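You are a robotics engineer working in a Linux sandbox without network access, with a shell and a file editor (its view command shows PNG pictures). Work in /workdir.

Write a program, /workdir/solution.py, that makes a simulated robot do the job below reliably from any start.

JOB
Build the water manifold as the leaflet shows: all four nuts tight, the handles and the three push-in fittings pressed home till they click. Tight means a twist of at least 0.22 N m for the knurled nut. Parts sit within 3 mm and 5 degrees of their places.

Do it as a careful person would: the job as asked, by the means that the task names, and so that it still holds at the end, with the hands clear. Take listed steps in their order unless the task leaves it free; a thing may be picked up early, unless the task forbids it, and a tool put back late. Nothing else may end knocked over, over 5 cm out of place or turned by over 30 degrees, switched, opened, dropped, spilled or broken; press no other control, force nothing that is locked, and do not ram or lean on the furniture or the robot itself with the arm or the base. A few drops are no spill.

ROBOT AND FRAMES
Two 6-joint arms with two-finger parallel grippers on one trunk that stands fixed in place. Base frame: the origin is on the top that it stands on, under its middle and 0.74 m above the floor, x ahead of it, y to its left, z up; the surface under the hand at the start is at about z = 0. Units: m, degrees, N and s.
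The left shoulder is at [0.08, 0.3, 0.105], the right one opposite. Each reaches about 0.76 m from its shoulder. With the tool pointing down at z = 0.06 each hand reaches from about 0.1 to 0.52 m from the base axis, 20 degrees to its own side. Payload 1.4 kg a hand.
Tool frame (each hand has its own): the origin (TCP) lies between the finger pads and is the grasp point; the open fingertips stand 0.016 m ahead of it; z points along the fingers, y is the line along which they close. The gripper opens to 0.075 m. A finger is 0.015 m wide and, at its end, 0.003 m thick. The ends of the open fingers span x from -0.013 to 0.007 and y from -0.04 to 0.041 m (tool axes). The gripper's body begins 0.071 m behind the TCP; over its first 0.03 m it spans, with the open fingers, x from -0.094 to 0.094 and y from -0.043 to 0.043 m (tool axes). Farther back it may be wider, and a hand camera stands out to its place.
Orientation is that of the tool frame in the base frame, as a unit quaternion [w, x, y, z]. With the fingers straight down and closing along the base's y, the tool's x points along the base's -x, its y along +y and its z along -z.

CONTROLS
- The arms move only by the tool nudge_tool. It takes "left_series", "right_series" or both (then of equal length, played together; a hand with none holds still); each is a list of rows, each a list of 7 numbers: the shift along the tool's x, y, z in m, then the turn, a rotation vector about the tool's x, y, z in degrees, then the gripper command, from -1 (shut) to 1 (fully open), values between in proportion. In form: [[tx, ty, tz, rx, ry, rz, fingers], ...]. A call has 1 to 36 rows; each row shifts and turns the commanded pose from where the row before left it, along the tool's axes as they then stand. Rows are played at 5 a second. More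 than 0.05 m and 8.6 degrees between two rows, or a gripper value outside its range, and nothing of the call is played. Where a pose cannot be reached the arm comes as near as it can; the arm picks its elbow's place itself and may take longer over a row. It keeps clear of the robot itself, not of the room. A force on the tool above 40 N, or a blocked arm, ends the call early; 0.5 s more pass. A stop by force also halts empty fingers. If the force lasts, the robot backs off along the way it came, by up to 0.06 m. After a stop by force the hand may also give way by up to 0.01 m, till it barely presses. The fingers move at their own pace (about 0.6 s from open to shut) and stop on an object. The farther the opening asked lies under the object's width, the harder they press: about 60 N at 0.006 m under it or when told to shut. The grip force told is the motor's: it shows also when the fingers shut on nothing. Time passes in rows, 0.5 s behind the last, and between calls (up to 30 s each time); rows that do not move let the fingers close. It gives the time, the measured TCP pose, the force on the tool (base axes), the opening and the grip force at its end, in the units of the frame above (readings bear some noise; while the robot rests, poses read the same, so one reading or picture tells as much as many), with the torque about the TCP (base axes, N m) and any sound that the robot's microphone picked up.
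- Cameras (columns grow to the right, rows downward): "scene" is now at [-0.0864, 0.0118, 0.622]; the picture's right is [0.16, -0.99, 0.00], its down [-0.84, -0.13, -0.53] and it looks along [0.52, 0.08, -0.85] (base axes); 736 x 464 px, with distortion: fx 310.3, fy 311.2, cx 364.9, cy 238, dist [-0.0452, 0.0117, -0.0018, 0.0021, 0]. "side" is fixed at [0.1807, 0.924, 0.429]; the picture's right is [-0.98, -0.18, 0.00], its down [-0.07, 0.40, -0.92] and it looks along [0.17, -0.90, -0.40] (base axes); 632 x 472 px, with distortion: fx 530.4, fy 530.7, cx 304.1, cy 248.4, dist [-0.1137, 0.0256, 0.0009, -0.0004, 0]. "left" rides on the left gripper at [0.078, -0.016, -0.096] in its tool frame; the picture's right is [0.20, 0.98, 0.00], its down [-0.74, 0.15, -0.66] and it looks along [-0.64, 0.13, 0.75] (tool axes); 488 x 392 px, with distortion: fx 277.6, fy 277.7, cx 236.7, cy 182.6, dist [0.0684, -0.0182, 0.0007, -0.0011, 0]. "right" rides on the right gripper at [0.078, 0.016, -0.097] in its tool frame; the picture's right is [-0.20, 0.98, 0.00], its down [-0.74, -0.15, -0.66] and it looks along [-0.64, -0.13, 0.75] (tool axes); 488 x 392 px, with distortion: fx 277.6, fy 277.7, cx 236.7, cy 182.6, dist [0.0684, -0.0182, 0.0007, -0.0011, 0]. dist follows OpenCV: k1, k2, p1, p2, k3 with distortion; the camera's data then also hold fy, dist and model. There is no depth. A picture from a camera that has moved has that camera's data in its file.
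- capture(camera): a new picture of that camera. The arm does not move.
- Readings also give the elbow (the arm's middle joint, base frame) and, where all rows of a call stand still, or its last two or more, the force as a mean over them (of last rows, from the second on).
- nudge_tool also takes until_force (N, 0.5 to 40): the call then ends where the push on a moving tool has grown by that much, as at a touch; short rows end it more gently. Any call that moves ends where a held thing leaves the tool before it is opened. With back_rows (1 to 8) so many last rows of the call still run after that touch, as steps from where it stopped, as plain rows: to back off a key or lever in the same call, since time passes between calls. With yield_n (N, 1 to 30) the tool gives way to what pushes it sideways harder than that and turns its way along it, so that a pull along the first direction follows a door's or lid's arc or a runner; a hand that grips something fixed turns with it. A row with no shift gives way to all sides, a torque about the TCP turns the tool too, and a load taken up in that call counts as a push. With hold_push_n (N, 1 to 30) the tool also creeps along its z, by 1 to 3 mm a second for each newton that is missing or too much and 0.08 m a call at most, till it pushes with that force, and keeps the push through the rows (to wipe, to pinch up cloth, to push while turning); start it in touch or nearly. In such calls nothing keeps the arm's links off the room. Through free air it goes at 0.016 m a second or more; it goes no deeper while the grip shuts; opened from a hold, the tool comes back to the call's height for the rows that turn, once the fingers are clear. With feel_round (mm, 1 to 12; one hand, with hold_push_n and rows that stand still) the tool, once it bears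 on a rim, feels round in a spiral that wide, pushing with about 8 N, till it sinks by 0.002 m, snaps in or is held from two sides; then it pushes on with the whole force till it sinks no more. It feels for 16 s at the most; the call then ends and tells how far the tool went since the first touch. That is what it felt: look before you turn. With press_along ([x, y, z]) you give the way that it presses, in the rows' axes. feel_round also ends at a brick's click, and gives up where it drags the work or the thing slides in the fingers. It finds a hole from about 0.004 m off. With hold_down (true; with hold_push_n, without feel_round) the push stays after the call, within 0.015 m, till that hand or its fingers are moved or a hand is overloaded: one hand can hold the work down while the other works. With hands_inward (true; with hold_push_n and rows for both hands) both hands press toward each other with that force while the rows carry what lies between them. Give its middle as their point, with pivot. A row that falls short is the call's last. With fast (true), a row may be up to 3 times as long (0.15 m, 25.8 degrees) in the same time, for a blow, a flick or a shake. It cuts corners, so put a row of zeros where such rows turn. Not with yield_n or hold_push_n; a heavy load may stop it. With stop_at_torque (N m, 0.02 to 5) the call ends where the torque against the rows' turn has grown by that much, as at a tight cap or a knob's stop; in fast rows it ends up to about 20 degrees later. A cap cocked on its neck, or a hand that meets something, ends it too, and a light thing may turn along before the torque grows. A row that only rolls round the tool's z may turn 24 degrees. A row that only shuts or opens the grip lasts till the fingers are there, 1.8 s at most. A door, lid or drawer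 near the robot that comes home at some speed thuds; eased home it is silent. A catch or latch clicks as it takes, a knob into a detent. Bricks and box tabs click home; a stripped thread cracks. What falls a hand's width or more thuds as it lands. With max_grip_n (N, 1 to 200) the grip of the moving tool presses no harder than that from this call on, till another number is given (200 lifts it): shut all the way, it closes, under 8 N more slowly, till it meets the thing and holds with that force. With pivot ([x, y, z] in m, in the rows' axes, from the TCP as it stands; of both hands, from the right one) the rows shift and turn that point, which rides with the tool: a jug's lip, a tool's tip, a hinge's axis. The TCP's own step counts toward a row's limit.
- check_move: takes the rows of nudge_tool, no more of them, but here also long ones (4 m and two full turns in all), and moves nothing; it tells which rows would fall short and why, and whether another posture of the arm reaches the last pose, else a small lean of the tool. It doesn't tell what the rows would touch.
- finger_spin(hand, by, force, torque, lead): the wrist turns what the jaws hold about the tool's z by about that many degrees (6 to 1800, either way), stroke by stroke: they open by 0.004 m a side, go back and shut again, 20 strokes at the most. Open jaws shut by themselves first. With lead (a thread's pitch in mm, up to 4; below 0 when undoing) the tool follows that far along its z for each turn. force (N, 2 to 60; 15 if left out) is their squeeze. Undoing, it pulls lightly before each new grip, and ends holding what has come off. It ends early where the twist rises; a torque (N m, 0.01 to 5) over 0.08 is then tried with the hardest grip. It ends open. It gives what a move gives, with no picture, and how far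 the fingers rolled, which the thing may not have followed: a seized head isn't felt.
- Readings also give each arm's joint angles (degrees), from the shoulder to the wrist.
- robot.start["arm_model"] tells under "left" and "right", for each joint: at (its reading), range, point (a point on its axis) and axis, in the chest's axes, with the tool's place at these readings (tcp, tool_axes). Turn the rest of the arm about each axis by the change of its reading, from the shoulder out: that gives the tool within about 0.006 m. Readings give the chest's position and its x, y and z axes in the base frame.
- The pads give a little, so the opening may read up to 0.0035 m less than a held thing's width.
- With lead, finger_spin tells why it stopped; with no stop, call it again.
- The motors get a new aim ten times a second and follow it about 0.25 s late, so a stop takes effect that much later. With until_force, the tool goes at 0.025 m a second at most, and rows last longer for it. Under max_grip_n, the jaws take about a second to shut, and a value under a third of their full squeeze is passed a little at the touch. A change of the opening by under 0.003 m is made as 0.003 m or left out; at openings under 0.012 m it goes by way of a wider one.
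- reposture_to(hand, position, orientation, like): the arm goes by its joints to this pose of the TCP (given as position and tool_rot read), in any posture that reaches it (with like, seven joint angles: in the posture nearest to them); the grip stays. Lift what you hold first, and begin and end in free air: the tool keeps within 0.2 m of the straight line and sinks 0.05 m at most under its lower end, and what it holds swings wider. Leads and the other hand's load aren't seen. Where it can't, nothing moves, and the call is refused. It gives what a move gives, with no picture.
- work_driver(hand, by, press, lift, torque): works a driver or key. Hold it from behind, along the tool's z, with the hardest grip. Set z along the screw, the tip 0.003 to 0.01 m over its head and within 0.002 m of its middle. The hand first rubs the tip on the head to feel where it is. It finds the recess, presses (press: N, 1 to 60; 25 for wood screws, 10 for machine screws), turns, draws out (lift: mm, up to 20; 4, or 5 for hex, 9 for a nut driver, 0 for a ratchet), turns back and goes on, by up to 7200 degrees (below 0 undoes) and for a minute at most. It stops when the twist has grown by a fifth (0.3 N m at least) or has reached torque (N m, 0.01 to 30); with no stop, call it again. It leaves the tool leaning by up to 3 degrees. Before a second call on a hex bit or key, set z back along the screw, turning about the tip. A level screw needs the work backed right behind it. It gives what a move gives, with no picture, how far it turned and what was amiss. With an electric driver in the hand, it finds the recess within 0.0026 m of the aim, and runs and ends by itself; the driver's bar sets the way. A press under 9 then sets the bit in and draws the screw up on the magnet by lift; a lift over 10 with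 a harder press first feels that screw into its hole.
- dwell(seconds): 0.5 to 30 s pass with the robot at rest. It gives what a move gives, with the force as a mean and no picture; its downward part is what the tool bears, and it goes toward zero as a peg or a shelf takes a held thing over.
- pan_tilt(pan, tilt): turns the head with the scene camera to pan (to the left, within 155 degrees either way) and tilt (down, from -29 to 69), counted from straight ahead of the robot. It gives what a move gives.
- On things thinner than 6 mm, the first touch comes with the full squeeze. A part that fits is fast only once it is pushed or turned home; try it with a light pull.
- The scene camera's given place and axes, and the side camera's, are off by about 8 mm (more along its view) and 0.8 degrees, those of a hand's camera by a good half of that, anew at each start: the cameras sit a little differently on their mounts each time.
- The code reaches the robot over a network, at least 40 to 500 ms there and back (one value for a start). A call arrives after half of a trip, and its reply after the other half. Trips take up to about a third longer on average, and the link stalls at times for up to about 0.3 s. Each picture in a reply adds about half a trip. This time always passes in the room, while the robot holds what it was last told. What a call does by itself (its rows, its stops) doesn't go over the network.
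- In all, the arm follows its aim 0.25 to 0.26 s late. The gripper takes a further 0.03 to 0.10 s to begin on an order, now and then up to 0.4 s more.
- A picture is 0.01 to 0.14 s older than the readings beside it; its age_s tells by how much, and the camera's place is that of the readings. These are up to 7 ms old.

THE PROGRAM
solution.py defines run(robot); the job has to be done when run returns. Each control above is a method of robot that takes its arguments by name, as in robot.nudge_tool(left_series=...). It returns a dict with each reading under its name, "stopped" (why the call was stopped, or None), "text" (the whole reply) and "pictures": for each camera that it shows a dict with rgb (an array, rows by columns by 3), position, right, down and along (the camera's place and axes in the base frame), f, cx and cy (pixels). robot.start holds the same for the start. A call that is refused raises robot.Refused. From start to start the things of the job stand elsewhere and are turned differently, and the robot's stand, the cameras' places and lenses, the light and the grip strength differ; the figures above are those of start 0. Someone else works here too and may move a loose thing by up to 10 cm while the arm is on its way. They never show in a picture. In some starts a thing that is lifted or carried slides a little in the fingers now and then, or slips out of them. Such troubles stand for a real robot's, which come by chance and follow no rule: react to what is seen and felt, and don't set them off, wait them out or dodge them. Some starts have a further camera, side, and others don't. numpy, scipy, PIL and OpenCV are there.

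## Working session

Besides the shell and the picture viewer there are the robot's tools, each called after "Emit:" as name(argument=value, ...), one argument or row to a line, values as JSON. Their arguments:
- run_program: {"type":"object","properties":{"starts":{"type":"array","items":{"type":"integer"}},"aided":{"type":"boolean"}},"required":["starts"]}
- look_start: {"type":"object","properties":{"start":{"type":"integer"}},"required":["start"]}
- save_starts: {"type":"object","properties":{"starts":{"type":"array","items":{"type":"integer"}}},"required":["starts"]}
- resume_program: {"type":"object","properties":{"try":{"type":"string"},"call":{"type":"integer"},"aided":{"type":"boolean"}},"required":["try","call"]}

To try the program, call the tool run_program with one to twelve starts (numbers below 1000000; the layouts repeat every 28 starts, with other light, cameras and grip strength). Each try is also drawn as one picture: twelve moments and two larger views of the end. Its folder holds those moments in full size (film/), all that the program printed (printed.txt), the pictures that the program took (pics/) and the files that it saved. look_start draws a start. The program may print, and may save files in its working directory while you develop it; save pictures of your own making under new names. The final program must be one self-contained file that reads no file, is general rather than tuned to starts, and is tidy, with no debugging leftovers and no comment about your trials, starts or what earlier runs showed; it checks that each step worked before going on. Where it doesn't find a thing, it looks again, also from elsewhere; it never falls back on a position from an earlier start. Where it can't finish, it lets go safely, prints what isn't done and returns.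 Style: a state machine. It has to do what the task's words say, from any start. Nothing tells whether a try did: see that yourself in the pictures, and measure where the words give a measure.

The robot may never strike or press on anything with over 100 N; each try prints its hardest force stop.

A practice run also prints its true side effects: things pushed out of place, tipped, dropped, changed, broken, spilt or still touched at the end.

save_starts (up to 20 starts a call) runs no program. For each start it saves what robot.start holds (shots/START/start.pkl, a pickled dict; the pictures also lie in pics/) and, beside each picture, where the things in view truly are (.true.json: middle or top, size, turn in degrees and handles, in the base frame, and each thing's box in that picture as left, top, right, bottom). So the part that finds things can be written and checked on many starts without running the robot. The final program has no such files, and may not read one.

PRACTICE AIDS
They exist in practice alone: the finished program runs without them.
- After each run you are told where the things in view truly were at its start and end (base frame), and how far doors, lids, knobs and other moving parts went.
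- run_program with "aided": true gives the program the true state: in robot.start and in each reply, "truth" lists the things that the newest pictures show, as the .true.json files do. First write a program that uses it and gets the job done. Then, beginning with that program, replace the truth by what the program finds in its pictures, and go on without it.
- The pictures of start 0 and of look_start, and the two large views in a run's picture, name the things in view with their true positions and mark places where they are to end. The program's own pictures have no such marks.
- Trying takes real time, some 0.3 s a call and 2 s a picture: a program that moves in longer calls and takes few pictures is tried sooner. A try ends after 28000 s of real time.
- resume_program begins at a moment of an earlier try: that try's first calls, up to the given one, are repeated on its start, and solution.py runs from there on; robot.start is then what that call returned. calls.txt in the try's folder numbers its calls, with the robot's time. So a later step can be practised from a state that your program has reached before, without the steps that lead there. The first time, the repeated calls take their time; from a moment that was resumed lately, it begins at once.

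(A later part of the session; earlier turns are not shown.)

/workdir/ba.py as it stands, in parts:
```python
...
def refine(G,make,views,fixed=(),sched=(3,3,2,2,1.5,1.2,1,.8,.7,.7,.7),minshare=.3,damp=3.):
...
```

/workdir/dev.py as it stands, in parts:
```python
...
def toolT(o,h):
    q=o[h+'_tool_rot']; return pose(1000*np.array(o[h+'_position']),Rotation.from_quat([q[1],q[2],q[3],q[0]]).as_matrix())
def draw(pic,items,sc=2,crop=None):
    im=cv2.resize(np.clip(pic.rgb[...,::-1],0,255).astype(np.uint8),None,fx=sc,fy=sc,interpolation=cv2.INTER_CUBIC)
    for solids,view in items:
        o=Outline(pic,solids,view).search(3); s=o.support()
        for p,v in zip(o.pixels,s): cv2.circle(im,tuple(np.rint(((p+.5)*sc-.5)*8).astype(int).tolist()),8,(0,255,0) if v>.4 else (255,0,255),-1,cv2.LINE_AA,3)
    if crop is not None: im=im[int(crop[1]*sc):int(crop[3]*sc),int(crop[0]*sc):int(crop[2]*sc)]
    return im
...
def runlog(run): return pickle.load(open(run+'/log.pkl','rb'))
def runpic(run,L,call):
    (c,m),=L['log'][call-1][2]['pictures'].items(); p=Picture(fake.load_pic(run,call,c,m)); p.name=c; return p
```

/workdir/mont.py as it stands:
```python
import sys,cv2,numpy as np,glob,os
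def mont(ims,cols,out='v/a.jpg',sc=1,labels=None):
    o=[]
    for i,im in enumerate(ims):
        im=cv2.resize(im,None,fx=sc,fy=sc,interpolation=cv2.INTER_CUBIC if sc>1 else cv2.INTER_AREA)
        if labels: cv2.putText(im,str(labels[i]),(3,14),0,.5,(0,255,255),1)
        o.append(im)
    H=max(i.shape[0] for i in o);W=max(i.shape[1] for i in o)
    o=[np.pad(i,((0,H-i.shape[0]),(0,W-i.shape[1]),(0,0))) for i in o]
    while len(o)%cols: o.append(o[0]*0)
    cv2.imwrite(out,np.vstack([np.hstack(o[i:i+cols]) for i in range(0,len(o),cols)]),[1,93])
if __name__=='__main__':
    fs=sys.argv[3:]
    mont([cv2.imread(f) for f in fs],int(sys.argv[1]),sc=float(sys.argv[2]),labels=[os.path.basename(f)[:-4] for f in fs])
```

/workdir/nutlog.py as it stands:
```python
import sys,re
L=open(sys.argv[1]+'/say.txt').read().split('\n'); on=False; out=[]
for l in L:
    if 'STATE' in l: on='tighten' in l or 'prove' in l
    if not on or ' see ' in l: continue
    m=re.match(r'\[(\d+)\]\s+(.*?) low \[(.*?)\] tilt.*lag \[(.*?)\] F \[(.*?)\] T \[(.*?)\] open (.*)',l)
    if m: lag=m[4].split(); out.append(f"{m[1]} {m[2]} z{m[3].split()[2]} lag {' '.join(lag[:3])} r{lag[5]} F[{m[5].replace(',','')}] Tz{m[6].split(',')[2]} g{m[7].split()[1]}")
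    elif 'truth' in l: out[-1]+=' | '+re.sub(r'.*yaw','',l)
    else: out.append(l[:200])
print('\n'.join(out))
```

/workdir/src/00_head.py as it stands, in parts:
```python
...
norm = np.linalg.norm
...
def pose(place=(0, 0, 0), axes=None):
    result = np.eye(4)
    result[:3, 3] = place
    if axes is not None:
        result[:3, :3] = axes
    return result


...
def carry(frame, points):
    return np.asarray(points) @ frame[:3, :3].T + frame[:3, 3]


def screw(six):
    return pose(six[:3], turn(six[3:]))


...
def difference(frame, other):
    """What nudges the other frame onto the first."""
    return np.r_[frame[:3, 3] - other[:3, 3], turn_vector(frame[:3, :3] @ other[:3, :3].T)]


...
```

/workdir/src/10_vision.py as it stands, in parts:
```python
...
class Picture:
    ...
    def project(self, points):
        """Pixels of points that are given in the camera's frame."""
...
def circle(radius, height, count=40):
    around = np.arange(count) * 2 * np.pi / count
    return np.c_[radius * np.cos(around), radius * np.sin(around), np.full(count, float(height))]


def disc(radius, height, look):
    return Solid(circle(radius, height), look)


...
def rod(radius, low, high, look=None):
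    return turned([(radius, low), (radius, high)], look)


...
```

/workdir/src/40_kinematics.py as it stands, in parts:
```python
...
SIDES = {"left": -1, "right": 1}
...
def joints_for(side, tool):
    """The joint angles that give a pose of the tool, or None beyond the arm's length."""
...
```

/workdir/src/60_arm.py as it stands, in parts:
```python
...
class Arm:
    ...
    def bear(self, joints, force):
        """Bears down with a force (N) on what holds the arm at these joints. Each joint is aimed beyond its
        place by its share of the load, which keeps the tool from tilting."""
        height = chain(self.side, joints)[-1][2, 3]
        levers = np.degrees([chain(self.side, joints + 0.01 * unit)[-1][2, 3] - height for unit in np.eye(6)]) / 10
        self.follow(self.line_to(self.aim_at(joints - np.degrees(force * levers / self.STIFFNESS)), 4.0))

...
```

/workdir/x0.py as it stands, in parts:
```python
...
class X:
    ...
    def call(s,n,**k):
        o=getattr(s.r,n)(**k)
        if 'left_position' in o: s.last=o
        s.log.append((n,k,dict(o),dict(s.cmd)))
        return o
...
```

```bash
cd /workdir && sed -i 's/g{m\[7\].split()\[1\]}/o{m[7]}/' nutlog.py && python3 nutlog.py runs/010_start4 | grep more | awk '{for(i=1;i<=NF;i++) if ($i ~ /^o[0-9]/) printf "%s ",$i}'; echo; for s in 9 16; do python3 nutlog.py runs/010_start$s | sed 's/lag.* r/r/; s/F\[.*\] Tz/T/; s/tilt 0//' | tail -48 | cut -c1-120 | paste - - ; done
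```

```text
o38.90 o38.50 o38.90 o38.90 o39.20 o39.20 o39.60 o39.60 o39.60 o40.00 o40.00 o39.60 o39.60 o39.20 o38.90 o38.50 o38.20 o38.20 o38.20 o38.20 o38.20 o38.20 o38.20 o38.50 o38.90 o38.90 o39.20 o39.20 o39.20 o39.20 o39.20 o39.20 o38.90 o38.90 o38.50 o38.20 
192 more -32 z103. r0. T 0.01 o0.00 39.20	[193] TROUBLE row 1 steps farther than a row can; nothing moved
[207] STATE tighten right nut (hot pipe, left) t 537.20	[207] strokes right 0 110 -110
217 grip z105.7 r-0.1 T 0.03 o39.60 20.80 |  -64.00  [0.072, 0.099]	[218]   >> nudge_tool stopped in row 6 (right hand): the torque grew by the amount asked; the commanded pose is now the 
218 turn 0 z105.6 r0. T -0.07 o39.30 19.00 |  -64.00  [0.072, 0.099]	[222]   fitted nut 0.68 [-0.7 -1.  -6.6  0.8 -0.9 -0. ] 73.54
224 grip 8 z103.6 r-0.1 T 0.01 o39.60 10.30	225 more 38 z103.5 r0.8 T 0.11 o39.60 9.70 |  -64.00  [0.072, 0.099]
226 more 36 z104. r0.3 T 0.06 o39.30 8.90 |  -64.00  [0.072, 0.099]	227 more 34 z103.8 r0.5 T 0.07 o39.00 7.20 |  -64.00  [0.072, 0.099]
228 more 32 z103.6 r0.3 T 0.04 o38.70 6.10 |  -64.00  [0.072, 0.099]	229 more 30 z103.9 r0.8 T 0.08 o38.70 5.90 |  -64.00  [0.072, 0.099]
230 more 28 z103.7 r1.2 T 0.14 o39.00 7.50 |  -64.00  [0.072, 0.099]	231 more 26 z103.8 r1.4 T 0.17 o39.30 8.40 |  -64.00  [0.072, 0.099]
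232 grip 16 z103.8 r1.4 T 0.2 o39.00 15.00	233 more 24 z103.8 r2.4 T 0.34 o39.30 15.80 |  -64.00  [0.072, 0.099]
234 more 22 z103.7 r2.2 T 0.38 o39.30 16.90 |  -64.00  [0.072, 0.099]	235 more 20 z104.2 r2.3 T 0.27 o39.60 17.20 |  -64.00  [0.072, 0.099]
236 more 18 z104.3 r2. T 0.34 o39.60 18.20 |  -64.00  [0.072, 0.099]	237 more 16 z103.8 r2. T 0.32 o39.90 18.10 |  -64.00  [0.072, 0.099]
238 more 14 z104.1 r1.8 T 0.27 o39.90 17.80 |  -64.00  [0.072, 0.099]	239 more 12 z103.9 r1.6 T 0.32 o39.60 17.80 |  -64.00  [0.072, 0.099]
240 grip 200 z104. r1.5 T 0.26 o39.30 48.80	241 more 10 z104. r3. T 0.39 o39.30 49.20 |  -64.00  [0.072, 0.099]
242 more 8 z103.8 r2.8 T 0.41 o39.30 49.30 |  -64.00  [0.072, 0.099]	243 more 6 z103.8 r2.1 T 0.39 o39.00 47.70 |  -64.00  [0.072, 0.099]
244 more 4 z103.6 r1.3 T 0.2 o38.70 46.10 |  -64.00  [0.072, 0.099]	245 more 2 z103.6 r1.3 T 0.12 o38.40 44.30 |  -64.00  [0.072, 0.099]
246 more 0 z103.8 r2.3 T 0.31 o38.40 43.80 |  -64.00  [0.072, 0.099]	247 more -2 z103.8 r3.5 T 0.61 o38.40 43.40 |  -64.00  [0.072, 0.099]
248 more -4 z103.8 r4.3 T 0.54 o38.40 43.20 |  -64.00  [0.072, 0.099]	249 more -6 z103.8 r5. T 0.72 o38.40 43.70 |  -64.00  [0.072, 0.099]
250 more -8 z103.8 r6. T 0.78 o38.40 44.10 |  -65.00  [0.072, 0.099]	251 more -10 z103.6 r6. T 0.9 o38.70 45.30 |  -65.00  [0.072, 0.099]
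252 more -12 z103.8 r6. T 0.85 o38.70 46.50 |  -65.00  [0.072, 0.099]	253 more -14 z104. r5.5 T 0.73 o39.00 47.30 |  -65.00  [0.072, 0.099]
254 more -16 z104.2 r5.1 T 0.72 o39.00 47.50 |  -66.00  [0.072, 0.099]	255 more -18 z103.8 r4.3 T 0.76 o39.30 48.40 |  -66.00  [0.072, 0.099]
256 more -20 z104. r1.9 T 0.27 o38.70 45.50 |  -66.00  [0.072, 0.099]	257 more -22 z104.4 r1.2 T 0.24 o38.40 43.30 |  -66.00  [0.072, 0.099]
258 more -24 z104.3 r1.7 T 0.24 o38.10 42.30 |  -66.00  [0.072, 0.099]	259 more -26 z104. r1.9 T 0.32 o37.80 42.10 |  -66.00  [0.072, 0.099]
260 more -28 z104. r2.3 T 0.39 o37.80 42.10 |  -66.00  [0.072, 0.099]	261 more -30 z103.9 r2.7 T 0.4 o37.80 41.60 |  -66.00  [0.072, 0.099]
262 more -32 z103.9 r3.2 T 0.6 o37.80 41.90 |  -66.00  [0.072, 0.099]	[269]   fitted nut 0.79 [-0.9 -0.7 -6.5  0.8 -0.7 -0. ] 73.61
130 grip z105.2 r-0. T -0.14 o39.40 16.10 |  -55.00  [0.074, 0.101]	131 turn 0 z104. r1. T 0.11 o39.40 15.90 |  -162.00  [0.073, 0.1]
132 turn -110 z102.8 r0.7 T -0.07 o39.10 16.50 |  89.00  [0.073, 0.1]	136 grip z104.6 r-0. T 0.06 o39.80 16.50 |  89.00  [0.073, 0.1]
137 turn 0 z103.1 r0.8 T 0.11 o39.80 16.00 |  -19.00  [0.072, 0.099]	[138]   >> nudge_tool stopped in row 9 (right hand): the torque grew by the amount asked; the commanded pose is now the 
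138 turn -110 z103. r0. T -0.01 o38.80 18.10 |  -43.00  [0.072, 0.099]	[142]   fitted nut 0.74 [-0.4 -1.  -7.   0.5 -0.6  0. ] 73.09
144 grip 8 z105.7 r0. T -0.03 o39.80 5.40	145 more 38 z105.5 r0.8 T 0.14 o39.80 6.20 |  -43.00  [0.072, 0.099]
146 more 36 z105.4 r0.9 T 0.22 o39.80 5.50 |  -43.00  [0.072, 0.099]	147 more 34 z105.6 r0.8 T 0.08 o39.80 5.20 |  -43.00  [0.072, 0.099]
148 more 32 z105.2 r0.9 T 0.13 o39.80 4.70 |  -43.00  [0.072, 0.099]	149 more 30 z105.2 r0.6 T -0.06 o39.40 4.40 |  -43.00  [0.072, 0.099]
150 more 28 z105.1 r0.9 T 0.15 o39.40 3.80 |  -43.00  [0.072, 0.099]	151 more 26 z105.1 r0.6 T 0.08 o39.10 4.60 |  -43.00  [0.072, 0.099]
152 grip 16 z105.1 r0.6 T 0.04 o39.10 15.10	153 more 24 z105.2 r0.3 T 0.06 o38.80 13.90 |  -43.00  [0.072, 0.099]
154 more 22 z105.1 r1. T 0.11 o38.80 13.50 |  -43.00  [0.072, 0.099]	155 more 20 z104.7 r2. T 0.21 o38.80 13.30 |  -43.00  [0.072, 0.099]
156 more 18 z104.7 r2.3 T 0.31 o38.80 14.70 |  -43.00  [0.072, 0.099]	157 more 16 z105. r2.4 T 0.35 o39.10 15.60 |  -43.00  [0.072, 0.099]
158 more 14 z104.5 r2.5 T 0.4 o39.40 17.00 |  -44.00  [0.072, 0.099]	159 more 12 z104.6 r2.2 T 0.18 o39.40 17.50 |  -44.00  [0.072, 0.099]
160 grip 200 z104.6 r2.1 T 0.27 o39.10 52.30	161 more 10 z104.5 r3.4 T 0.42 o39.10 51.60 |  -44.00  [0.072, 0.099]
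162 more 8 z104.5 r4.3 T 0.74 o39.10 52.30 |  -45.00  [0.072, 0.099]	163 more 6 z104.6 r5. T 0.62 o39.10 52.40 |  -47.00  [0.072, 0.099]
164 more 4 z104.6 r5.6 T 0.78 o39.10 52.50 |  -48.00  [0.072, 0.099]	165 more 2 z104.6 r5.3 T 0.7 o39.40 53.00 |  -48.00  [0.072, 0.099]
166 more 0 z104.8 r4.9 T 0.75 o39.40 53.20 |  -48.00  [0.072, 0.099]	167 more -2 z104.8 r4.3 T 0.66 o39.40 53.90 |  -49.00  [0.072, 0.099]
168 more -4 z104.3 r3.9 T 0.54 o39.40 53.90 |  -49.00  [0.072, 0.099]	169 more -6 z104.3 r3.3 T 0.44 o39.40 52.80 |  -49.00  [0.072, 0.099]
170 more -8 z104.3 r2.8 T 0.47 o39.10 52.10 |  -49.00  [0.072, 0.099]	171 more -10 z104.4 r2.1 T 0.28 o38.80 50.50 |  -49.00  [0.072, 0.099]
172 more -12 z104.8 r1. T 0.16 o38.40 48.80 |  -49.00  [0.072, 0.099]	173 more -14 z104.5 r1.9 T 0.3 o38.40 47.50 |  -49.00  [0.072, 0.099]
174 more -16 z104.7 r3.1 T 0.43 o38.40 47.20 |  -49.00  [0.072, 0.099]	175 more -18 z104.6 r4.2 T 0.58 o38.40 47.70 |  -49.00  [0.072, 0.099]
176 more -20 z104.4 r5. T 0.68 o38.40 46.80 |  -49.00  [0.072, 0.099]	177 more -22 z104.3 r5.8 T 0.78 o38.40 47.80 |  -50.00  [0.072, 0.099]
178 more -24 z104.5 r6.5 T 0.9 o38.40 47.80 |  -50.00  [0.072, 0.099]	179 more -26 z104.5 r6.5 T 0.9 o38.80 49.50 |  -50.00  [0.072, 0.099]
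180 more -28 z104.4 r6. T 0.83 o38.80 50.50 |  -51.00  [0.072, 0.099]	181 more -30 z104.7 r5.5 T 0.79 o39.10 51.20 |  -51.00  [0.072, 0.099]
182 more -32 z105. r5. T 0.6 o39.10 51.60 |  -51.00  [0.072, 0.099]	[188]   fitted nut 0.69 [-0.8 -0.8 -6.7  1.  -0.6  0. ] 73.40
```

```bash
cd /workdir && grep -v ' see \| wide ' runs/010_start4/say.txt | awk '/STATE approach right red/{p=1} p' | cut -c1-200 | head -64
```

```text
[185] STATE approach right red handle (hot pipe, left) t 448.80
[187] STATE grasp right red handle (hot pipe, left) t 456.70
[191]   grasp err [ 0.9 -0.3  1.6  0.1  0.4 -0. ]
[192]   gripped low [ 478.6 -398.5   -0.3] tilt [ 0.2 -0.1] lag [ 0.2  0.4 -0.1  0.2  0.2  0.1] F [0.5, -0.7, 1.0] T [0.02, 0.0, -0.01] open 36.70 50.00
[193] STATE carry right red handle (hot pipe, left) t 467.80
[194] STATE align right red handle (hot pipe, left) t 475.60
[196]   align [-0.6 -0.4] hold [ 0.9 -0.4  1.4  0.3 -0.4 -0. ]
[196]      truth packing ring [355. -59.  89.] yaw -106.00 tilt 0 [0.085, 0.094]
[196]      truth valve cartridge [355. -60.  89.] yaw -57.00 tilt 0 [0.056, 0.122]
[196]      truth knurled nut [355. -60.  85.] yaw -67.00 tilt 0 [0.072, 0.099]
[196]      truth valve handle [354. -60. 142.] yaw -55.00 tilt 0 [0.131, 0.153]
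[198]   align [-0.4 -0.5] hold [ 0.9 -0.4  1.4  0.2 -0.6 -0. ]
[198]      truth packing ring [355. -59.  89.] yaw -106.00 tilt 0 [0.085, 0.094]
[198]      truth valve cartridge [355. -60.  89.] yaw -57.00 tilt 0 [0.056, 0.122]
[198]      truth knurled nut [355. -60.  85.] yaw -67.00 tilt 0 [0.072, 0.099]
[198]      truth valve handle [354. -60. 142.] yaw -55.00 tilt 1 [0.13, 0.153]
[200]   align [ 0.5 -0.3] hold [ 0.9 -0.4  1.4  0.2 -0.6 -0. ]
[200]      truth packing ring [355. -59.  89.] yaw -106.00 tilt 0 [0.085, 0.094]
[200]      truth valve cartridge [355. -60.  89.] yaw -57.00 tilt 0 [0.056, 0.122]
[200]      truth knurled nut [355. -60.  85.] yaw -67.00 tilt 0 [0.072, 0.099]
[200]      truth valve handle [355. -60. 139.] yaw -55.00 tilt 1 [0.128, 0.151]
[200] STATE insert right red handle (hot pipe, left) t 484.20
[201]   down 115 low [352.7 -55.3 113.2] tilt [0.2 0.1] lag [-0.1 -0.1 -1.4 -0.1  0.3  0. ] F [3.0, 1.7, 1.3] T [0.0, 0.03, 0.01] open 36.70 49.90
[202]   down 107 low [353.4 -54.9 109.8] tilt [-0.2 -0.3] lag [ 0.4  0.1  2.7  0.3 -0.2  0.1] F [2.5, 1.6, 2.9] T [-0.01, 0.04, 0.0] open 36.70 50.00
[202] STATE press right red handle (hot pipe, left) t 487.70
[203]   pressed 10 low [353.2 -55.  108.7] tilt [-0.1 -0.1] lag [ 3.   2.9 22.2  2.4 -3.   0.1] F [0.5, 0.2, 9.0] T [0.04, -0.02, -0.04] open 36.70 50.00
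[203]      truth packing ring [355. -59.  89.] yaw -106.00 tilt 0 [0.085, 0.094]
[203]      truth valve cartridge [355. -60.  89.] yaw -57.00 tilt 0 [0.056, 0.122]
[203]      truth knurled nut [355. -60.  85.] yaw -67.00 tilt 0 [0.072, 0.099]
[203]      truth valve handle [355. -59. 122.] yaw -55.00 tilt 1 [0.111, 0.133]
[204]   >> nudge_tool heard: snap
[204]   pressed 18 low [352.8 -55.8 106.8] tilt [0.1 0.1] lag [ 6.2  5.2 38.5  4.1 -5.1 -0.2] F [-5.6, -4.3, 12.3] T [0.2, -0.24, 0.08] open 36.70 50.10
[204]      truth packing ring [355. -59.  89.] yaw -106.00 tilt 0 [0.085, 0.094]
[204]      truth valve cartridge [355. -60.  89.] yaw -57.00 tilt 0 [0.056, 0.122]
[204]      truth knurled nut [355. -60.  85.] yaw -67.00 tilt 0 [0.072, 0.099]
[204]      truth valve handle [355. -60. 121.] yaw -55.00 tilt 1 [0.11, 0.132]
[205]   eased low [353.4 -56.1 109.1] tilt [ 0.  -0.2] lag [ 0.1 -1.2 -0.7 -0.1  0.2 -0.1] F [8.6, 6.5, 4.6] T [-0.15, 0.19, 0.06] open 36.70 49.90
[205] STATE release right red handle (hot pipe, left) t 493.90
[208] STATE inspect right red handle (hot pipe, left) t 499.40
[209]   fitted red handle 0.94 [-0.1 -0.1 -1.  -0.2 -0.8 -0. ] 109.15
[209]      truth packing ring [355. -59.  89.] yaw -106.00 tilt 0 [0.085, 0.094]
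[209]      truth valve cartridge [355. -60.  89.] yaw -57.00 tilt 0 [0.056, 0.122]
[209]      truth knurled nut [355. -60.  85.] yaw -67.00 tilt 0 [0.072, 0.099]
[209]      truth valve handle [355. -60. 121.] yaw -55.00 tilt 0 [0.11, 0.132]
[209] STATE choose right red handle (hot pipe, left) t 499.40
[209]   table [[2.8]]
[209] errand 2.77 left 10 [474.7 271.1   7.1] vent (hot pipe, left) None
[209] STATE approach left vent (hot pipe, left) t 499.40
[214] STATE grasp left vent (hot pipe, left) t 528.60
[218]   grasp err [ 1.  -0.2  2.2 -0.3  0.1 -0. ]
[219]   grasp err [-1.1 -0.7 -1.3 -0.  -0.2  0. ]
[220]   gripped low [469.7 268.8  11.5] tilt [-0.1 -0. ] lag [ 0.2 -0.   0.  -0.  -0.1 -0.1] F [0.4, 0.1, 0.1] T [-0.04, 0.04, 0.02] open 32.80 49.50
[221] STATE carry left vent (hot pipe, left) t 542.80
[222] STATE align left vent (hot pipe, left) t 549.00
[224]   align [-3.1 -3.8] hold [-0.9  0.6 -2.   0.   0.4  0. ]
[226]   align [-0.2 -0.2] hold [-1.   0.6 -1.9  0.1  0.2  0. ]
[226] STATE insert left vent (hot pipe, left) t 554.70
[227]   down 65 low [352.7  16.1  65.7] tilt [0.2 0.3] lag [ 0.9 -0.5  0.8 -0.3  0.2  0.1] F [0.5, -0.1, -0.7] T [0.01, 0.0, -0.04] open 32.80 49.90
[228]   down 53 low [352.5  15.3  65.2] tilt [-0.4  0.6] lag [ 0.2 -1.  12.3 -0.6 -0.4 -0. ] F [3.6, -2.5, 7.3] T [0.13, 0.18, 0.0] open 32.80 49.90
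[229]   shaken low [352.8  15.5  65.2] tilt [-0.6  0.8] lag [ 0.3 -0.7 12.3 -0.8 -0.6 -0.1] F [1.8, -2.2, 4.7] T [0.1, 0.12, 0.0] open 32.80 49.70
[230]   shaken low [353.2  16.   64.9] tilt [-1.   0.9] lag [ 0.4 -0.2 12.  -0.9 -1.   0.1] F [0.2, -0.8, 5.9] T [0.13, 0.07, 0.01] open 32.80 50.10
[230] TROUBLE the part does not go down
[230] STATE recover left vent (hot pipe, left) t 564.10
[232] STATE survey left vent (hot pipe, left) t 567.90
```

```bash
cd /workdir
cat > vw.py <<'E'
"""vw.py RUN cols scale call...   pictures of a run with the fitted outlines"""
from dev import *
run=sys.argv[1] if '/' in sys.argv[1] else 'runs/'+sys.argv[1]; L=runlog(run); ims=[]; sc=float(sys.argv[3]); lab=[]
for a in sys.argv[4:]:
    c=int(a.rstrip('r'))
    while L['log'][c-1][0]!='capture': c+=1
    p=runpic(run,L,c); im=cv2.resize(np.clip(p.rgb[...,::-1],0,255).astype(np.uint8),None,fx=sc,fy=sc,interpolation=cv2.INTER_CUBIC if sc>1 else cv2.INTER_AREA)
    for d in L['dump']:
        if d['call']==c and not a.endswith('r'):
            for q,v in zip(d['px'],d['sup']): cv2.circle(im,tuple(np.rint(((q+.5)*sc-.5)*8).astype(int).tolist()),5,((0,255,0) if d['ok'] else (0,200,255)) if v>.4 else (255,0,255),-1,cv2.LINE_AA,3)
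    ims.append(im); lab.append(c)
mont(ims,int(sys.argv[2]),labels=lab)
E
awk '/STATE approach left vent/{p=1} p' runs/010_start9/say.txt | grep -v truth | cut -c1-150 | grep -v 'see \(ring\|nut\|cart\|red\|blue\|gauge\|arr\)' | head -90
```

```text
[294] STATE approach left vent (hot pipe, left) t 671.50
[300]   see vent ok 0.74 n200 vis1.00 m13 [  1.6  -4.  -13.2   0.2   0.2   0.7]
[300] STATE grasp left vent (hot pipe, left) t 705.40
[303]   see vent ok 0.77 n203 vis0.91 m3 [-0.5  0.3 -2.  -0.   0.4  0.5]
[304]   grasp err [-2.2  0.4 -4.2 -0.1 -0.5  0.3]
[305]   grasp err [ 0.5  0.1  0.8 -0.1  0.2 -0. ]
[306]   gripped low [529.2 235.4  12.9] tilt [-0.1  0. ] lag [ 0.4  0.2  1.2 -0.1 -0.2 -0. ] F [-1.7, 0.1, -1.6] T [0.0, -0.03, -0.03] open 32.70 51.3
[307] STATE carry left vent (hot pipe, left) t 721.20
[308] STATE align left vent (hot pipe, left) t 727.70
[310]   wide 0.74 [ 2.5  0.3 -0.6 -0.5  0.9 -0. ]
[310]   see load ok 0.74 n169 vis0.77 m0 [ 0.1 -0.   0.1  0.   0.1  0. ]
[310]   see board ok 0.73 n476 vis0.37 m1 [-0.5 -0.3  0.3 -0.1  0.1  0.2]
[310]   align [-3.2  1.7] hold [ 3.   0.2  0.2 -0.6  1.1 -0. ]
[312]   wide 0.76 [-0.2  0.1  0.2  0.2 -0.  -0. ]
[312]   see load ok 0.76 n175 vis0.78 m0 [-0.1  0.   0.3 -0.  -0.1 -0.1]
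[312]   see board ok 0.72 n468 vis0.36 m1 [ 0.4 -0.2 -0.1 -0.   0.1 -0. ]
[312]   align [-0.6 -0.6] hold [ 2.9  0.2  0.3 -0.5  1.  -0. ]
[314]   wide 0.76 [-0.1  0.   0.   0.1 -0.1 -0. ]
[314]   see load ok 0.76 n173 vis0.78 m0 [-0.1  0.   0.  -0.  -0.  -0.1]
[314]   see board ok 0.71 n463 vis0.36 m1 [-0.1 -0.2  0.1  0.1  0.1 -0. ]
[314]   align [-0.4 -0.4] hold [ 2.8  0.2  0.3 -0.5  1.  -0. ]
[314] STATE insert left vent (hot pipe, left) t 737.00
[315]   down 65 low [355.4  11.5  66. ] tilt [ 0.2 -0.1] lag [-0.6 -0.7  1.   0.1  0.2  0. ] F [2.8, -2.1, 2.1] T [0.07, 0.04, 0.0] open 32.70 51.20
[316]   down 53 low [355.6  11.   65.6] tilt [-0.7  0.7] lag [-1.1 -0.4 12.7 -0.7 -0.6  0. ] F [7.6, -6.3, 8.4] T [0.14, 0.22, -0.07] open 32.70 50.90
[317]   shaken low [355.9  11.3  65.7] tilt [-1.   0.8] lag [-1.   0.  12.8 -0.9 -1.   0.1] F [0.5, -0.7, 4.1] T [0.08, 0.13, 0.01] open 32.70 50.70
[318]   shaken low [356.1  11.4  65.7] tilt [-0.8  1. ] lag [-0.8  0.2 12.8 -1.  -0.8  0. ] F [-1.6, 1.6, 2.8] T [0.04, 0.03, 0.04] open 32.70 51.00
[318] TROUBLE the part does not go down
[318] STATE recover left vent (hot pipe, left) t 747.10
[320] STATE survey left vent (hot pipe, left) t 751.00
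[325]   see board ok 0.71 n415 vis0.71 m0 [ 0.1  0.6 -0.7 -0.1  0.  -0. ]
[325] STATE calibrate left vent (hot pipe, left) t 768.00
[325] STATE choose left vent (hot pipe, left) t 768.00
[325] STATE carry left vent (hot pipe, left) t 768.00
[327] STATE align left vent (hot pipe, left) t 785.50
[329]   wide 0.77 [-0.1  0.1  0.1  0.2  0.1 -0. ]
[329]   see load ok 0.77 n176 vis0.78 m0 [-0.1 -0.   0.1  0.1 -0.1 -0.1]
[329]   see board ok 0.72 n475 vis0.36 m1 [ 0.1  0.3  0.3 -0.1  0.1  0.1]
[329]   align [-1.  -0.5] hold [ 2.8  0.3  0.4 -0.3  1.  -0. ]
[331]   wide 0.77 [-0.   0.1  0.   0.1  0.1 -0. ]
[331]   see load ok 0.77 n176 vis0.78 m0 [-0.  -0.  -0.   0.1 -0.1 -0.1]
[331]   see board ok 0.72 n471 vis0.36 m0 [-0.3 -0.1 -0.2 -0.  -0.1  0. ]
[331]   align [-0.3 -0.5] hold [ 2.8  0.3  0.4 -0.3  1.1 -0. ]
[331] STATE insert left vent (hot pipe, left) t 791.60
[332]   down 65 low [356.4  12.2  66. ] tilt [-0.3 -0.1] lag [ 0.3  0.   1.   0.1 -0.3 -0. ] F [3.3, -3.6, 2.5] T [0.12, 0.07, -0.03] open 32.70 51.20
[333]   down 53 low [355.7  12.   65.5] tilt [-1.1  0.7] lag [-1.1  0.6 12.6 -0.7 -1.1 -0.2] F [1.5, -1.9, 5.2] T [0.16, 0.16, -0.04] open 32.70 51.10
[334]   shaken low [355.4  11.5  65.5] tilt [-1.   0.9] lag [-1.2  0.3 12.5 -1.  -1.   0.4] F [-1.4, 2.7, 2.9] T [0.05, 0.03, -0.03] open 32.70 50.40
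[335]   shaken low [355.8  11.8  65.7] tilt [-0.8  0.9] lag [-0.7  0.6 12.7 -1.  -0.8  0.3] F [2.5, -1.3, 3.7] T [0.08, 0.04, 0.03] open 32.70 51.00
[335] TROUBLE the part does not go down
[335] STATE recover left vent (hot pipe, left) t 801.60
[337] STATE survey left vent (hot pipe, left) t 805.60
[342]   see board ok 0.71 n415 vis0.71 m0 [ 0.1  0.3 -0.6 -0.   0.  -0. ]
[342] STATE calibrate left vent (hot pipe, left) t 822.40
[342] STATE choose left vent (hot pipe, left) t 822.40
[342] STATE carry left vent (hot pipe, left) t 822.40
[344] STATE align left vent (hot pipe, left) t 839.90
[346]   wide 0.73 [ 1.4 -0.1  4.3  0.9 -0.2 -0. ]
[346]   see load ok 0.73 n165 vis0.77 m0 [-0.3  0.2  1.  -0.4 -0.2 -0.2]
[346]   see board ok 0.75 n505 vis0.39 m6 [-2.1  0.7  1.1 -0.1 -0.1  0.1]
[346]   align [ 5.3 14. ] hold [ 3.7  0.2  5.3  0.8  0.4 -0. ]
[348]   wide 0.73 [-0.3  0.1  0.3  0.1 -0.2 -0. ]
[348]   see load ok 0.73 n165 vis0.79 m0 [-0.   0.1  0.5 -0.1 -0.1 -0.1]
[348]   see board ok 0.75 n516 vis0.40 m7 [-0.9  1.   0.5 -0.2 -0.  -0.1]
[348]   align [ 4.9 13.5] hold [ 3.5  0.2  5.5  0.8  0.2 -0. ]
[350]   wide 0.73 [ 0.   0.1 -0.1 -0.1  0.6 -0. ]
[350]   see load ok 0.73 n166 vis0.79 m0 [ 0.1 -0.2 -0.   0.4  0.1  0.1]
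[350]   see board ok 0.76 n518 vis0.40 m5 [-0.8  0.7  0.2 -0.  -0.1 -0. ]
[350]   align [ 5.1 13.2] hold [ 3.5  0.3  5.6  0.7  0.6 -0. ]
[352]   wide 0.55 [ 0.3 -0.1  0.6 -1.   4.6  0. ]
[352]   see load ok 0.47 n107 vis0.79 m4 [ 0.7 -0.4 -1.1  1.2  0.6  0.6]
[352]   see board ok 0.71 n511 vis0.40 m36 [ 3.7 -1.  -2.   0.2  0.4 -0. ]
[352]   align [-20.1 -41.5] hold [ 3.6  0.4  5.4  0.3  1.8 -0. ]
[354]   wide 0.71 [ 0.3  0.1  1.8 -0.3  5.7  0. ]
[354]   see load ok 0.71 n158 vis0.79 m0 [ 0.  -0.  -0.1  0.   0.   0. ]
[354]   see board ok 0.73 n474 vis0.37 m38 [ 2.8 -1.5 -1.2  0.2  0.3  0. ]
[354]   align [-12.7 -14. ] hold [ 4.4  0.4  6.7  0.   7.5 -0. ]
[356]   wide 0.70 [ 0.1  0.   0.   0.3 -2.  -0. ]
[356]   see load ok 0.70 n159 vis0.80 m3 [-0.4  0.6  0.9 -1.6 -0.4 -0.4]
[356]   see board ok 0.71 n453 vis0.37 m17 [ 1.8 -1.5 -1.   0.2  0.2  0. ]
[356]   align [-12.9 -11.4] hold [ 4.3  0.4  6.7  0.2  6.1 -0. ]
[358]   wide 0.71 [ 0.1  0.   0.1  0.2 -1.4 -0. ]
[358]   see load ok 0.71 n159 vis0.79 m2 [-0.3  0.4  0.7 -1.1 -0.3 -0.2]
[358]   see board ok 0.72 n461 vis0.37 m12 [ 1.3 -0.9 -0.7  0.2  0.   0.2]
[358]   align [-12.9 -11.8] hold [ 4.3  0.4  6.8  0.3  5.1 -0. ]
[358] TROUBLE the hand does not come to rest over the place
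[358] STATE recover left vent (hot pipe, left) t 863.60
[359] STATE survey left vent (hot pipe, left) t 866.70
[364]   see board ok 0.71 n414 vis0.71 m2 [ 1.8  1.6 -1.9 -0.   0.1  0.1]
[364] STATE calibrate left vent (hot pipe, left) t 883.70
[364] STATE choose left vent (hot pipe, left) t 883.70
[364] STATE carry left vent (hot pipe, left) t 883.70
```

```bash
cd /workdir && python3 vw.py 010_start9 3 1 300 303 312 346r 352r 358r; cat > t.py <<'E'
from dev import *
L=runlog('runs/010_start9')['log']
for i in list(range(325,329))+list(range(342,358)):
    n,k,o=L[i]
    if n=='nudge_tool': print(i+1,len(k.get('left_series',[])),toolT(o,'left')[:3,3],o['left_joint angles'],o['left_ft_force'],o['left_torque'])
E
python3 t.py
```

```text
326 36 [372.1 421.9 172.4] [-21.0, 11.6, 0.0, 80.0, 75.2, 84.9, -22.4] [0.6, 1.0, 1.0] [-0.02, 0.03, -0.03]
327 35 [359.4   8.8 133.8] [44.6, 28.8, 0.0, 65.5, 73.2, 80.6, -43.7] [0.2, -0.1, -0.7] [0.05, 0.0, 0.02]
328 11 [359.8   7.1 130.4] [44.6, 29.3, 0.0, 65.5, 72.9, 80.2, -43.9] [-0.4, -0.1, -2.2] [-0.01, -0.01, 0.01]
343 36 [368.5 425.7 172.1] [-21.8, 11.3, 0.0, 80.5, 75.1, 84.8, -22.8] [-8.2, -2.6, -5.5] [-0.1, 0.04, -0.1]
344 35 [364.4  20.1 136.2] [43.8, 27.5, 0.0, 66.9, 72.9, 82.7, -43.9] [0.3, 2.4, 0.3] [0.03, 0.0, 0.03]
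345 11 [364.2  19.8 136.2] [43.8, 27.9, 0.0, 66.3, 73.5, 82.3, -44.5] [1.0, 4.5, 0.2] [0.06, -0.06, -0.03]
347 12 [362.5  18.1 136.6] [44.7, 27.8, 0.0, 66.4, 73.3, 84.0, -43.5] [-0.1, 5.0, 0.3] [0.22, -0.15, 0.01]
349 12 [362.4  16.9 137. ] [44.9, 28.1, 0.0, 65.9, 73.6, 83.9, -43.7] [2.9, 5.5, 2.3] [0.35, -0.1, -0.05]
351 11 [343.2 -28.7 128.1] [47.0, 29.2, 0.0, 66.7, 68.2, 74.2, -42.2] [3.7, -4.4, 1.0] [0.03, -0.02, -0.03]
353 14 [351.3  -5.8 133.6] [45.2, 27.6, 0.0, 67.6, 70.1, 76.7, -43.1] [-0.7, -3.3, 0.4] [-0.08, 0.1, 0.0]
355 12 [351.7   3.  135.7] [43.2, 22.9, 0.0, 74.5, 65.2, 73.6, -44.9] [-1.5, -5.2, -1.3] [-0.19, 0.14, -0.03]
357 12 [352.2   3.2 135.6] [43.6, 23.7, 0.0, 73.2, 66.2, 74.9, -43.7] [-5.7, -2.6, -2.6] [-0.38, 0.22, 0.0]
```

View /workdir/v/a.jpg

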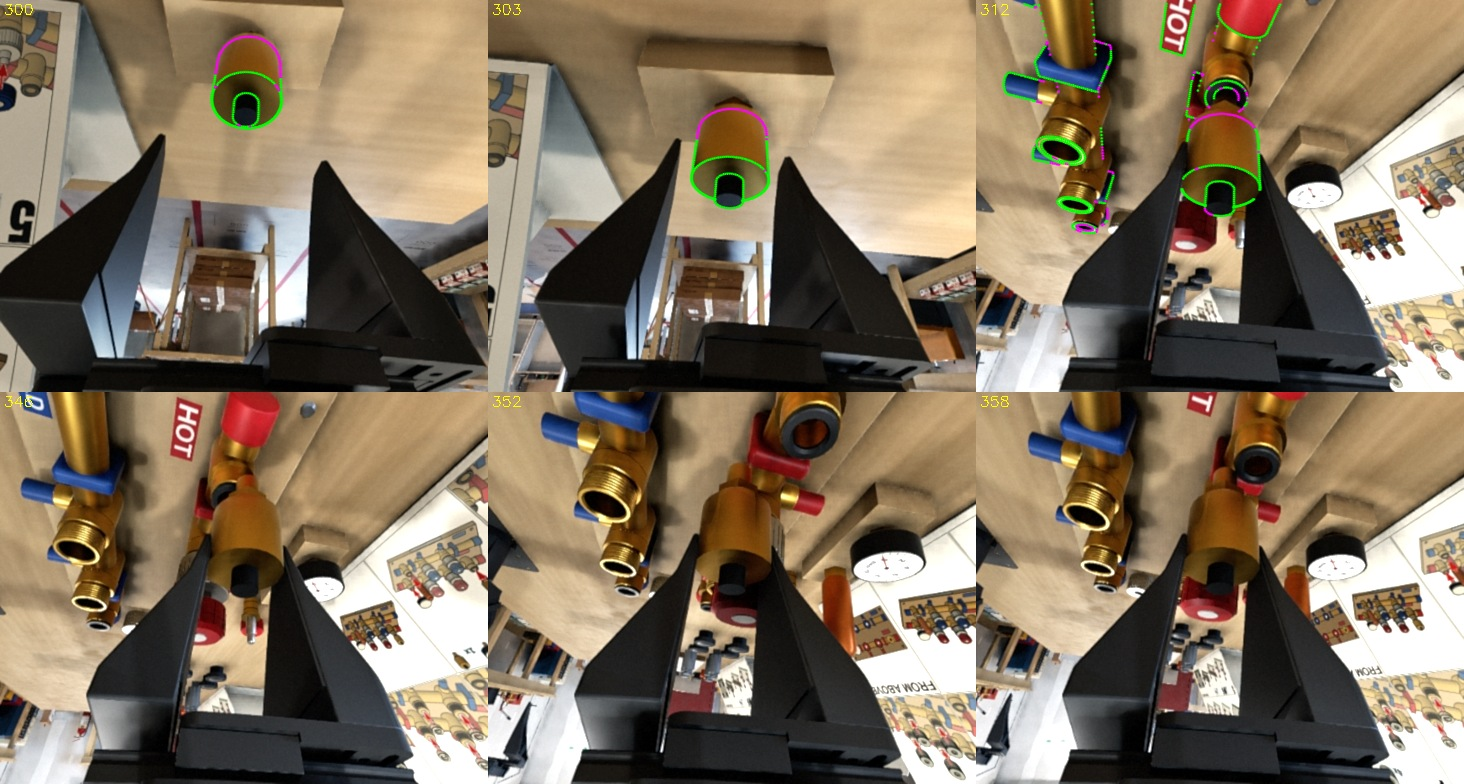

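```bash
cd /workdir && cat > t.py <<'E'
from dev import *
for run in ('010_start4','010_start16'):
  D=runlog('runs/'+run);L=D['log']
  for h in ('right','left'):
    C=toolT(D['start'],h);s=SIDES[h];out=[]
    for i,(n,k,o) in enumerate(L[:230]):
        if n=='nudge_tool' and h+'_series' in k:
            R=k[h+'_series']
            for r in R: C=C@screw(np.array(r[:6])*[1e3,1e3,1e3,1,1,1])
            T=toolT(o,h)
            if o['stopped']: C=T; out.append('STOP')
            if len(R)>=11 and norm(R[-1][:6])<1e-9 and not 95<i<185: out.append(f"{i+1} {np.round(joints_for(s,T)-joints_for(s,C),1)} {np.round(difference(T,C)[:3],1)} q{np.round(joints_for(s,T)[:3])}")
    print(run,h);print('\n'.join(out[::2]))
E
python3 t.py; cat geo3.py; sed -n 1,40p ba.py
```

```text
010_start4 right
4 [0.2 0.3 0.  0.1 0.  0.1] [ 0.9 -0.1 -1.3] q[-90.  -6.  93.]
20 [-0.  -0.6 -0.   0.1 -0.2 -0.2] [-1.2 -0.3  2.8] q[41. -1. 94.]
26 [ 0.1  0.1 -0.4  0.3  0.1  0.1] [0.8 0.2 1.1] q[-21.  22.  83.]
34 [-0.1  0.2 -0.   0.1 -0.1 -0.2] [ 0.2 -0.4 -1.2] q[39. 26. 69.]
47 [-0.1 -0.5  0.8 -0.4  0.1 -0.2] [ 1.1 -1.3  0.5] q[63. 52. 45.]
53 [ 0.1 -0.3  0.   0.1 -0.1 -0.1] [-1.1  0.4  1.8] q[39. 26. 65.]
56 [-0.3 -0.1  0.2  0.  -0.  -0.2] [ 0.8 -2.2  0.2] q[38. 28. 64.]
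70 [-0.4  0.3 -0.  -0.2 -0.3 -0.2] [ 0.2 -1.3 -1.4] q[-22.   7. 119.]
75 [-0.3  0.4  0.5 -0.2  0.1  0. ] [ 1.  -1.8 -4.7] q[39. 28. 63.]
79 [-0.4  0.   0.7 -0.3 -0.1 -0.2] [ 0.8 -2.3 -3.3] q[39. 27. 63.]
90 [-0.1 -0.4  1.  -0.6  0.  -0. ] [-0.2 -1.1 -2. ] q[39. 33. 59.]
96 [-0.1  0.1  0.4 -0.3 -0.1 -0.2] [ 0.2 -0.6 -2.5] q[45. 22. 82.]
188 [-0.3 -1.   1.5 -0.2  0.4  0.2] [-6.  -1.9  0.3] q[-14.  36.  73.]
194 [-0.1 -0.6  0.7 -0.1  0.1  0.9] [-2.  -1.4  0.6] q[38. 26. 65.]
197 [ 0.1 -0.2  0.4  0.4  0.1  0.7] [-3.1 -1.5 -0.5] q[38. 27. 64.]
211 [-1.3 -0.7  0.2  0.4  0.  -1.2] [-6.9  3.3  1.6] q[-90.  -7.  93.]
010_start4 left
2 [ 0.1  0.4 -0.4  0.   0.  -0. ] [0.5 1.6 0.1] q[-90.  -6.  92.]
10 [-0.2 -0.3  0.1  0.4 -0.3  0.1] [-0.8  2.2  1.1] q[61. 26. 62.]
215 [-0.1 -0.3  0.7 -0.5  0.3  0.1] [-0.5  1.5 -1.3] q[ 4. 32. 68.]
219 [-0.3 -0.1  0.4 -0.2 -0.1 -0.2] [-0.7  1.9 -0.7] q[ 4. 32. 78.]
223 [-0.   0.1  0.7 -0.5  0.2 -0.1] [ 0.5  0.9 -4.1] q[45. 32. 62.]
229 [-0.1 -0.6 -1.1  1.   0.2  0.1] [0.9 0.6 9.5] q[45. 29. 70.]
010_start16 right
4 [ 0.2  0.4 -0.4  0.3  0.  -0. ] [ 0.9 -0.3 -0.1] q[-90.  -6.  92.]
21 [-0.  -0.2 -0.3  0.3 -0.2 -0.5] [-0.7 -0.2  1.8] q[41.  0. 93.]
27 [-0.   0.1  0.1  0.  -0.2 -0.2] [-0.4  0.5 -0.7] q[-22.   8. 102.]
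35 [-0.2  0.2  0.   0.1 -0.  -0.2] [ 0.6 -1.3 -1.3] q[39. 26. 68.]
39 [-0.2  0.3 -0.2  0.2  0.1 -0.1] [ 1.  -1.4 -1.4] q[39. 28. 66.]
50 [-0.1  0.3 -0.6  0.5  0.1 -0.1] [ 1.4 -0.2  0.7] q[70. 40. 66.]
56 [ 0.   0.8 -0.5  0.2  0.1 -0.2] [ 1.6  0.9 -2.7] q[39. 27. 65.]
59 [-0.1  0.3 -0.3  0.1  0.1 -0. ] [ 1.4 -0.4 -0.7] q[38. 28. 64.]
70 [ 0.3  0.6 -0.3  0.2 -0.  -0. ] [ 0.6  0.8 -0.5] q[-13. -17. 134.]
75 [ 0.3  0.5 -0.3 -0.1  0.1  0.3] [ 1.7  0.4 -0.4] q[-14. -13. 138.]
80 [-0.2  0.7 -0.4  0.3  0.  -0.1] [ 1.  -0.7 -2.9] q[39. 28. 62.]
91 [-0.2 -0.3  0.2 -0.5 -0.1 -0.1] [ 1.8 -0.   0.8] q[39. 33. 57.]
STOP
194 [-0.  -0.9  1.  -0.2  0.3  0.3] [-2.6 -0.9  2.2] q[ 1. 46. 63.]
198 [-0.   0.1  0.1  0.1 -0.1  0.2] [-0.7 -0.2 -0.7] q[39. 27. 64.]
212 [-0.5 -0.  -0.8  0.8  0.2 -0.4] [-2.8  1.1  3.3] q[-90.  -6.  92.]
010_start16 left
2 [ 0.1  0.3  0.   0.  -0.1  0.1] [ 0.8  0.3 -1.1] q[-90.  -6.  93.]
11 [-0.1 -0.3  0.2 -0.4 -0.4  0.1] [-0.  -0.6  1.2] q[60. 29. 59.]
217 [ 0.2 -0.2 -0.  -0.   0.   0.2] [ 0.1 -2.   1.4] q[10. 29. 72.]
221 [ 0.2  0.1 -0.3  0.  -0.1  0.2] [ 0.8 -1.9  0.5] q[ 9. 30. 82.]
225 [ 0.3  0.5 -0.7  0.6  0.2  0. ] [-0.9 -1.2 -0.6] q[43. 30. 65.]
229 [ 0.4  0.6 -0.4  0.1  0.3  0.1] [-0.7 -2.1 -2.5] q[43. 29. 67.]
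from geo2 import *
import io,contextlib
V=views();G1=pickle.load(open('geo2.pkl','rb'));ims=[]
for k,pre in(('vent','v_'),('arrester','a_'),('gauge','g_')):
  for run in sorted({v['run'] for v in V}):
    W=[v for v in V if v['tag']==k and v['run']==run];G=dict(G1,x=0.,y=0.);mk=lambda G,t:placed(make(G,t),pose([G['x'],G['y'],0]))
    fx=[a for a in G1 if not a.startswith(pre)]
    with contextlib.redirect_stdout(io.StringIO()) as o:
        refine(G,mk,W,fixed=fx+['x','y'],sched=(4,4,3,3,2,2),minshare=.1,damp=.3)
        m=np.mean([v['v'] for v in W],0);G['x'],G['y']=m[:2]
        for v in W: v['v'][:2]-=m[:2];v['prior']=np.diag([.7,.7,.6,.2,.2,.01])**2
        refine(G,mk,W,fixed=fx,sched=(2,2,1.5,1.5)+(1,)*14,minshare=.1,damp=.05)
    print(run[-1],len(W),o.getvalue().split('\n')[-2].replace('?',''),[round(v['fit'].share,2).item() for v in W])
"""offline geometry refinement: views = [dict(pic, view_of(v), prior, v, make(G)->solids)]"""
from dev import *
def bary(o,solids,view):
    I=np.zeros((len(o.points),2),int);F=np.zeros(len(o.points));off=np.cumsum([0]+[len(s.points) for s in solids])
    for n in set(o.owners):
        s=solids[n];seen=carry(view,s.points);ring,nx=s.sides(seen[:,:2]/seen[:,2:]*o.picture.focal)
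        r=o.owners==n;P=o.points[r];A=s.points[ring];D=s.points[nx]-A
        f=np.clip(((P[:,None]-A)*D).sum(-1)/((D*D).sum(-1)+1e-12),0,1);k=norm(A+f[...,None]*D-P[:,None],axis=-1).argmin(1)
        I[r]=np.c_[ring[k],nx[k]]+off[n];F[r]=f[np.arange(len(k)),k]
    return I,F
def refine(G,make,views,fixed=(),sched=(3,3,2,2,1.5,1.2,1,.8,.7,.7,.7),minshare=.3,damp=3.):
    keys=[k for k in G if k not in fixed]
    for sg in sched:
        cache={};H=np.eye(len(keys))*damp;b=np.zeros(len(keys));sh=[]
        for V in views:
            tag=V.get('tag')
            if tag not in cache:
                mk=(lambda g:make(g)) if tag is None else (lambda g:make(g,tag))
                M=mk(G);P0=np.concatenate([s.points for s in M])
                cache[tag]=M,np.array([(np.concatenate([s.points for s in mk({**G,k:G[k]+.01})])-P0) for k in keys])
            M,dP=cache[tag]
            f=fit_outline(V['pic'],M,V['view_of'],V['prior'],reach=V.pop('reach',0),start=V.get('v'));V['v']=v=f.values;V['fit']=f;sh.append(f.share)
            if f.share<minshare: continue
            T=V['view_of'](v);o=Outline(V['pic'],M,T).search(max(3,int(2.5*sg)));I,F=bary(o,M,T)
            Jp=np.stack([o.travel(V['view_of'](v+.01*u)) for u in np.eye(len(v))],1)/.01
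            d=dP[:,I[:,0]]*(1-F)[:,None]+dP[:,I[:,1]]*F[:,None]
            Jg=(((V['pic'].project(carry(T,o.points+d))-o.pixels)*o.normals).sum(-1)/.01).T
            gap,w=o.match(np.zeros(len(F)),sg);Bp=np.linalg.inv(V['prior'])
            A=np.linalg.inv(Jp.T@(Jp*w[:,None])+Bp);C=Jg.T@(Jp*w[:,None])
            H+=Jg.T@(Jg*w[:,None])-C@A@C.T;b+=Jg.T@(w*gap)-C@A@(Jp.T@(w*gap)-Bp@v)
        x=np.linalg.solve(H,b)
        for k,d in zip(keys,x):G[k]+=d
        print('%.1f:%.3f/%.2f'%(sg,np.median(sh),np.abs(x).max()),end=' ',flush=True)
    sd=np.sqrt(np.diag(np.linalg.inv(H)))
    print('\n'+', '.join('%s=%.2f%s'%(k,G[k],'?' if s>.25 else '') for k,s in zip(keys,sd)))
    return G
```

```bash
cd /workdir && cat > geo4.py <<'E'
from ba import *
G=dict(sr=6.,s0=0.,hr=9.,h0=22.,b0=30.,cr=5.,c1=72.)
def make(G): return [rod(G['sr'],G['s0'],G['h0'],'any'),rod(G['hr'],G['h0'],G['b0'],'any'),rod(17,G['b0'],62,'any'),disc(17,62,'any'),rod(G['cr'],62,G['c1'],'dark|not brass')]
V=[]
for run,calls in (('010_start9',(300,303,310,312,329,352,354,358)),('010_start4',None),('010_start16',None)):
    L=runlog('runs/'+run);n=0
    for d in L['dump']:
        if d['name']=='vent' and 'scene' not in L['log'][d['call']-1][2]['pictures']: n=1
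        if n and d['name'] in('vent','load') and (d['call'] in calls if calls else len([v for v in V if v['run']==run])<6) and 'scene' not in L['log'][d['call']-1][2]['pictures']:
            V.append(dict(run=run,call=d['call'],pic=runpic('runs/'+run,L,d['call']),view_of=lambda v,T=d['view']@pose([0,0,42]):T@screw(v)@pose([0,0,-52]),prior=np.diag([2,1,2,.7,.7,.01])**2))
def show():
    ims=[]
    for v in V[:8]+V[8::3]:
        T=v['view_of'](v.get('v',np.zeros(6)));c=v['pic'].project(carry(T,[0,0,42]));c[1]=max(c[1],80);ims.append(draw(v['pic'],[(make(G),T)],2.5,(c[0]-50,c[1]-80,c[0]+50,c[1]+80)))
    mont(ims,6)
refine(G,make,V,sched=(4,4,3,3,2,2,2,1.5,1.2,1,1,1),damp=.3);show()
print([v['v'][2].round(1).item() for v in V])
E
python3 geo4.py
```

```text
4.0:0.702/0.88 4.0:0.793/1.21 3.0:0.783/1.99 3.0:0.787/1.73 2.0:0.785/1.22 2.0:0.786/0.82 2.0:0.788/0.69 1.5:0.788/0.62 1.2:0.787/0.42 1.0:0.783/0.38 1.0:0.786/0.26 1.0:0.788/0.14 
sr=6.63, s0=3.03, hr=16.95, h0=30.36, b0=30.43, cr=5.91, c1=72.02
[0.0, 0.1, -0.4, -0.3, -0.3, -2.1, 0.0, -0.2, 0.3, 0.2, 0.1, 0.3, 0.2, 0.3, -0.1, -0.1, -0.2, -0.2, -0.0, 0.0]
```

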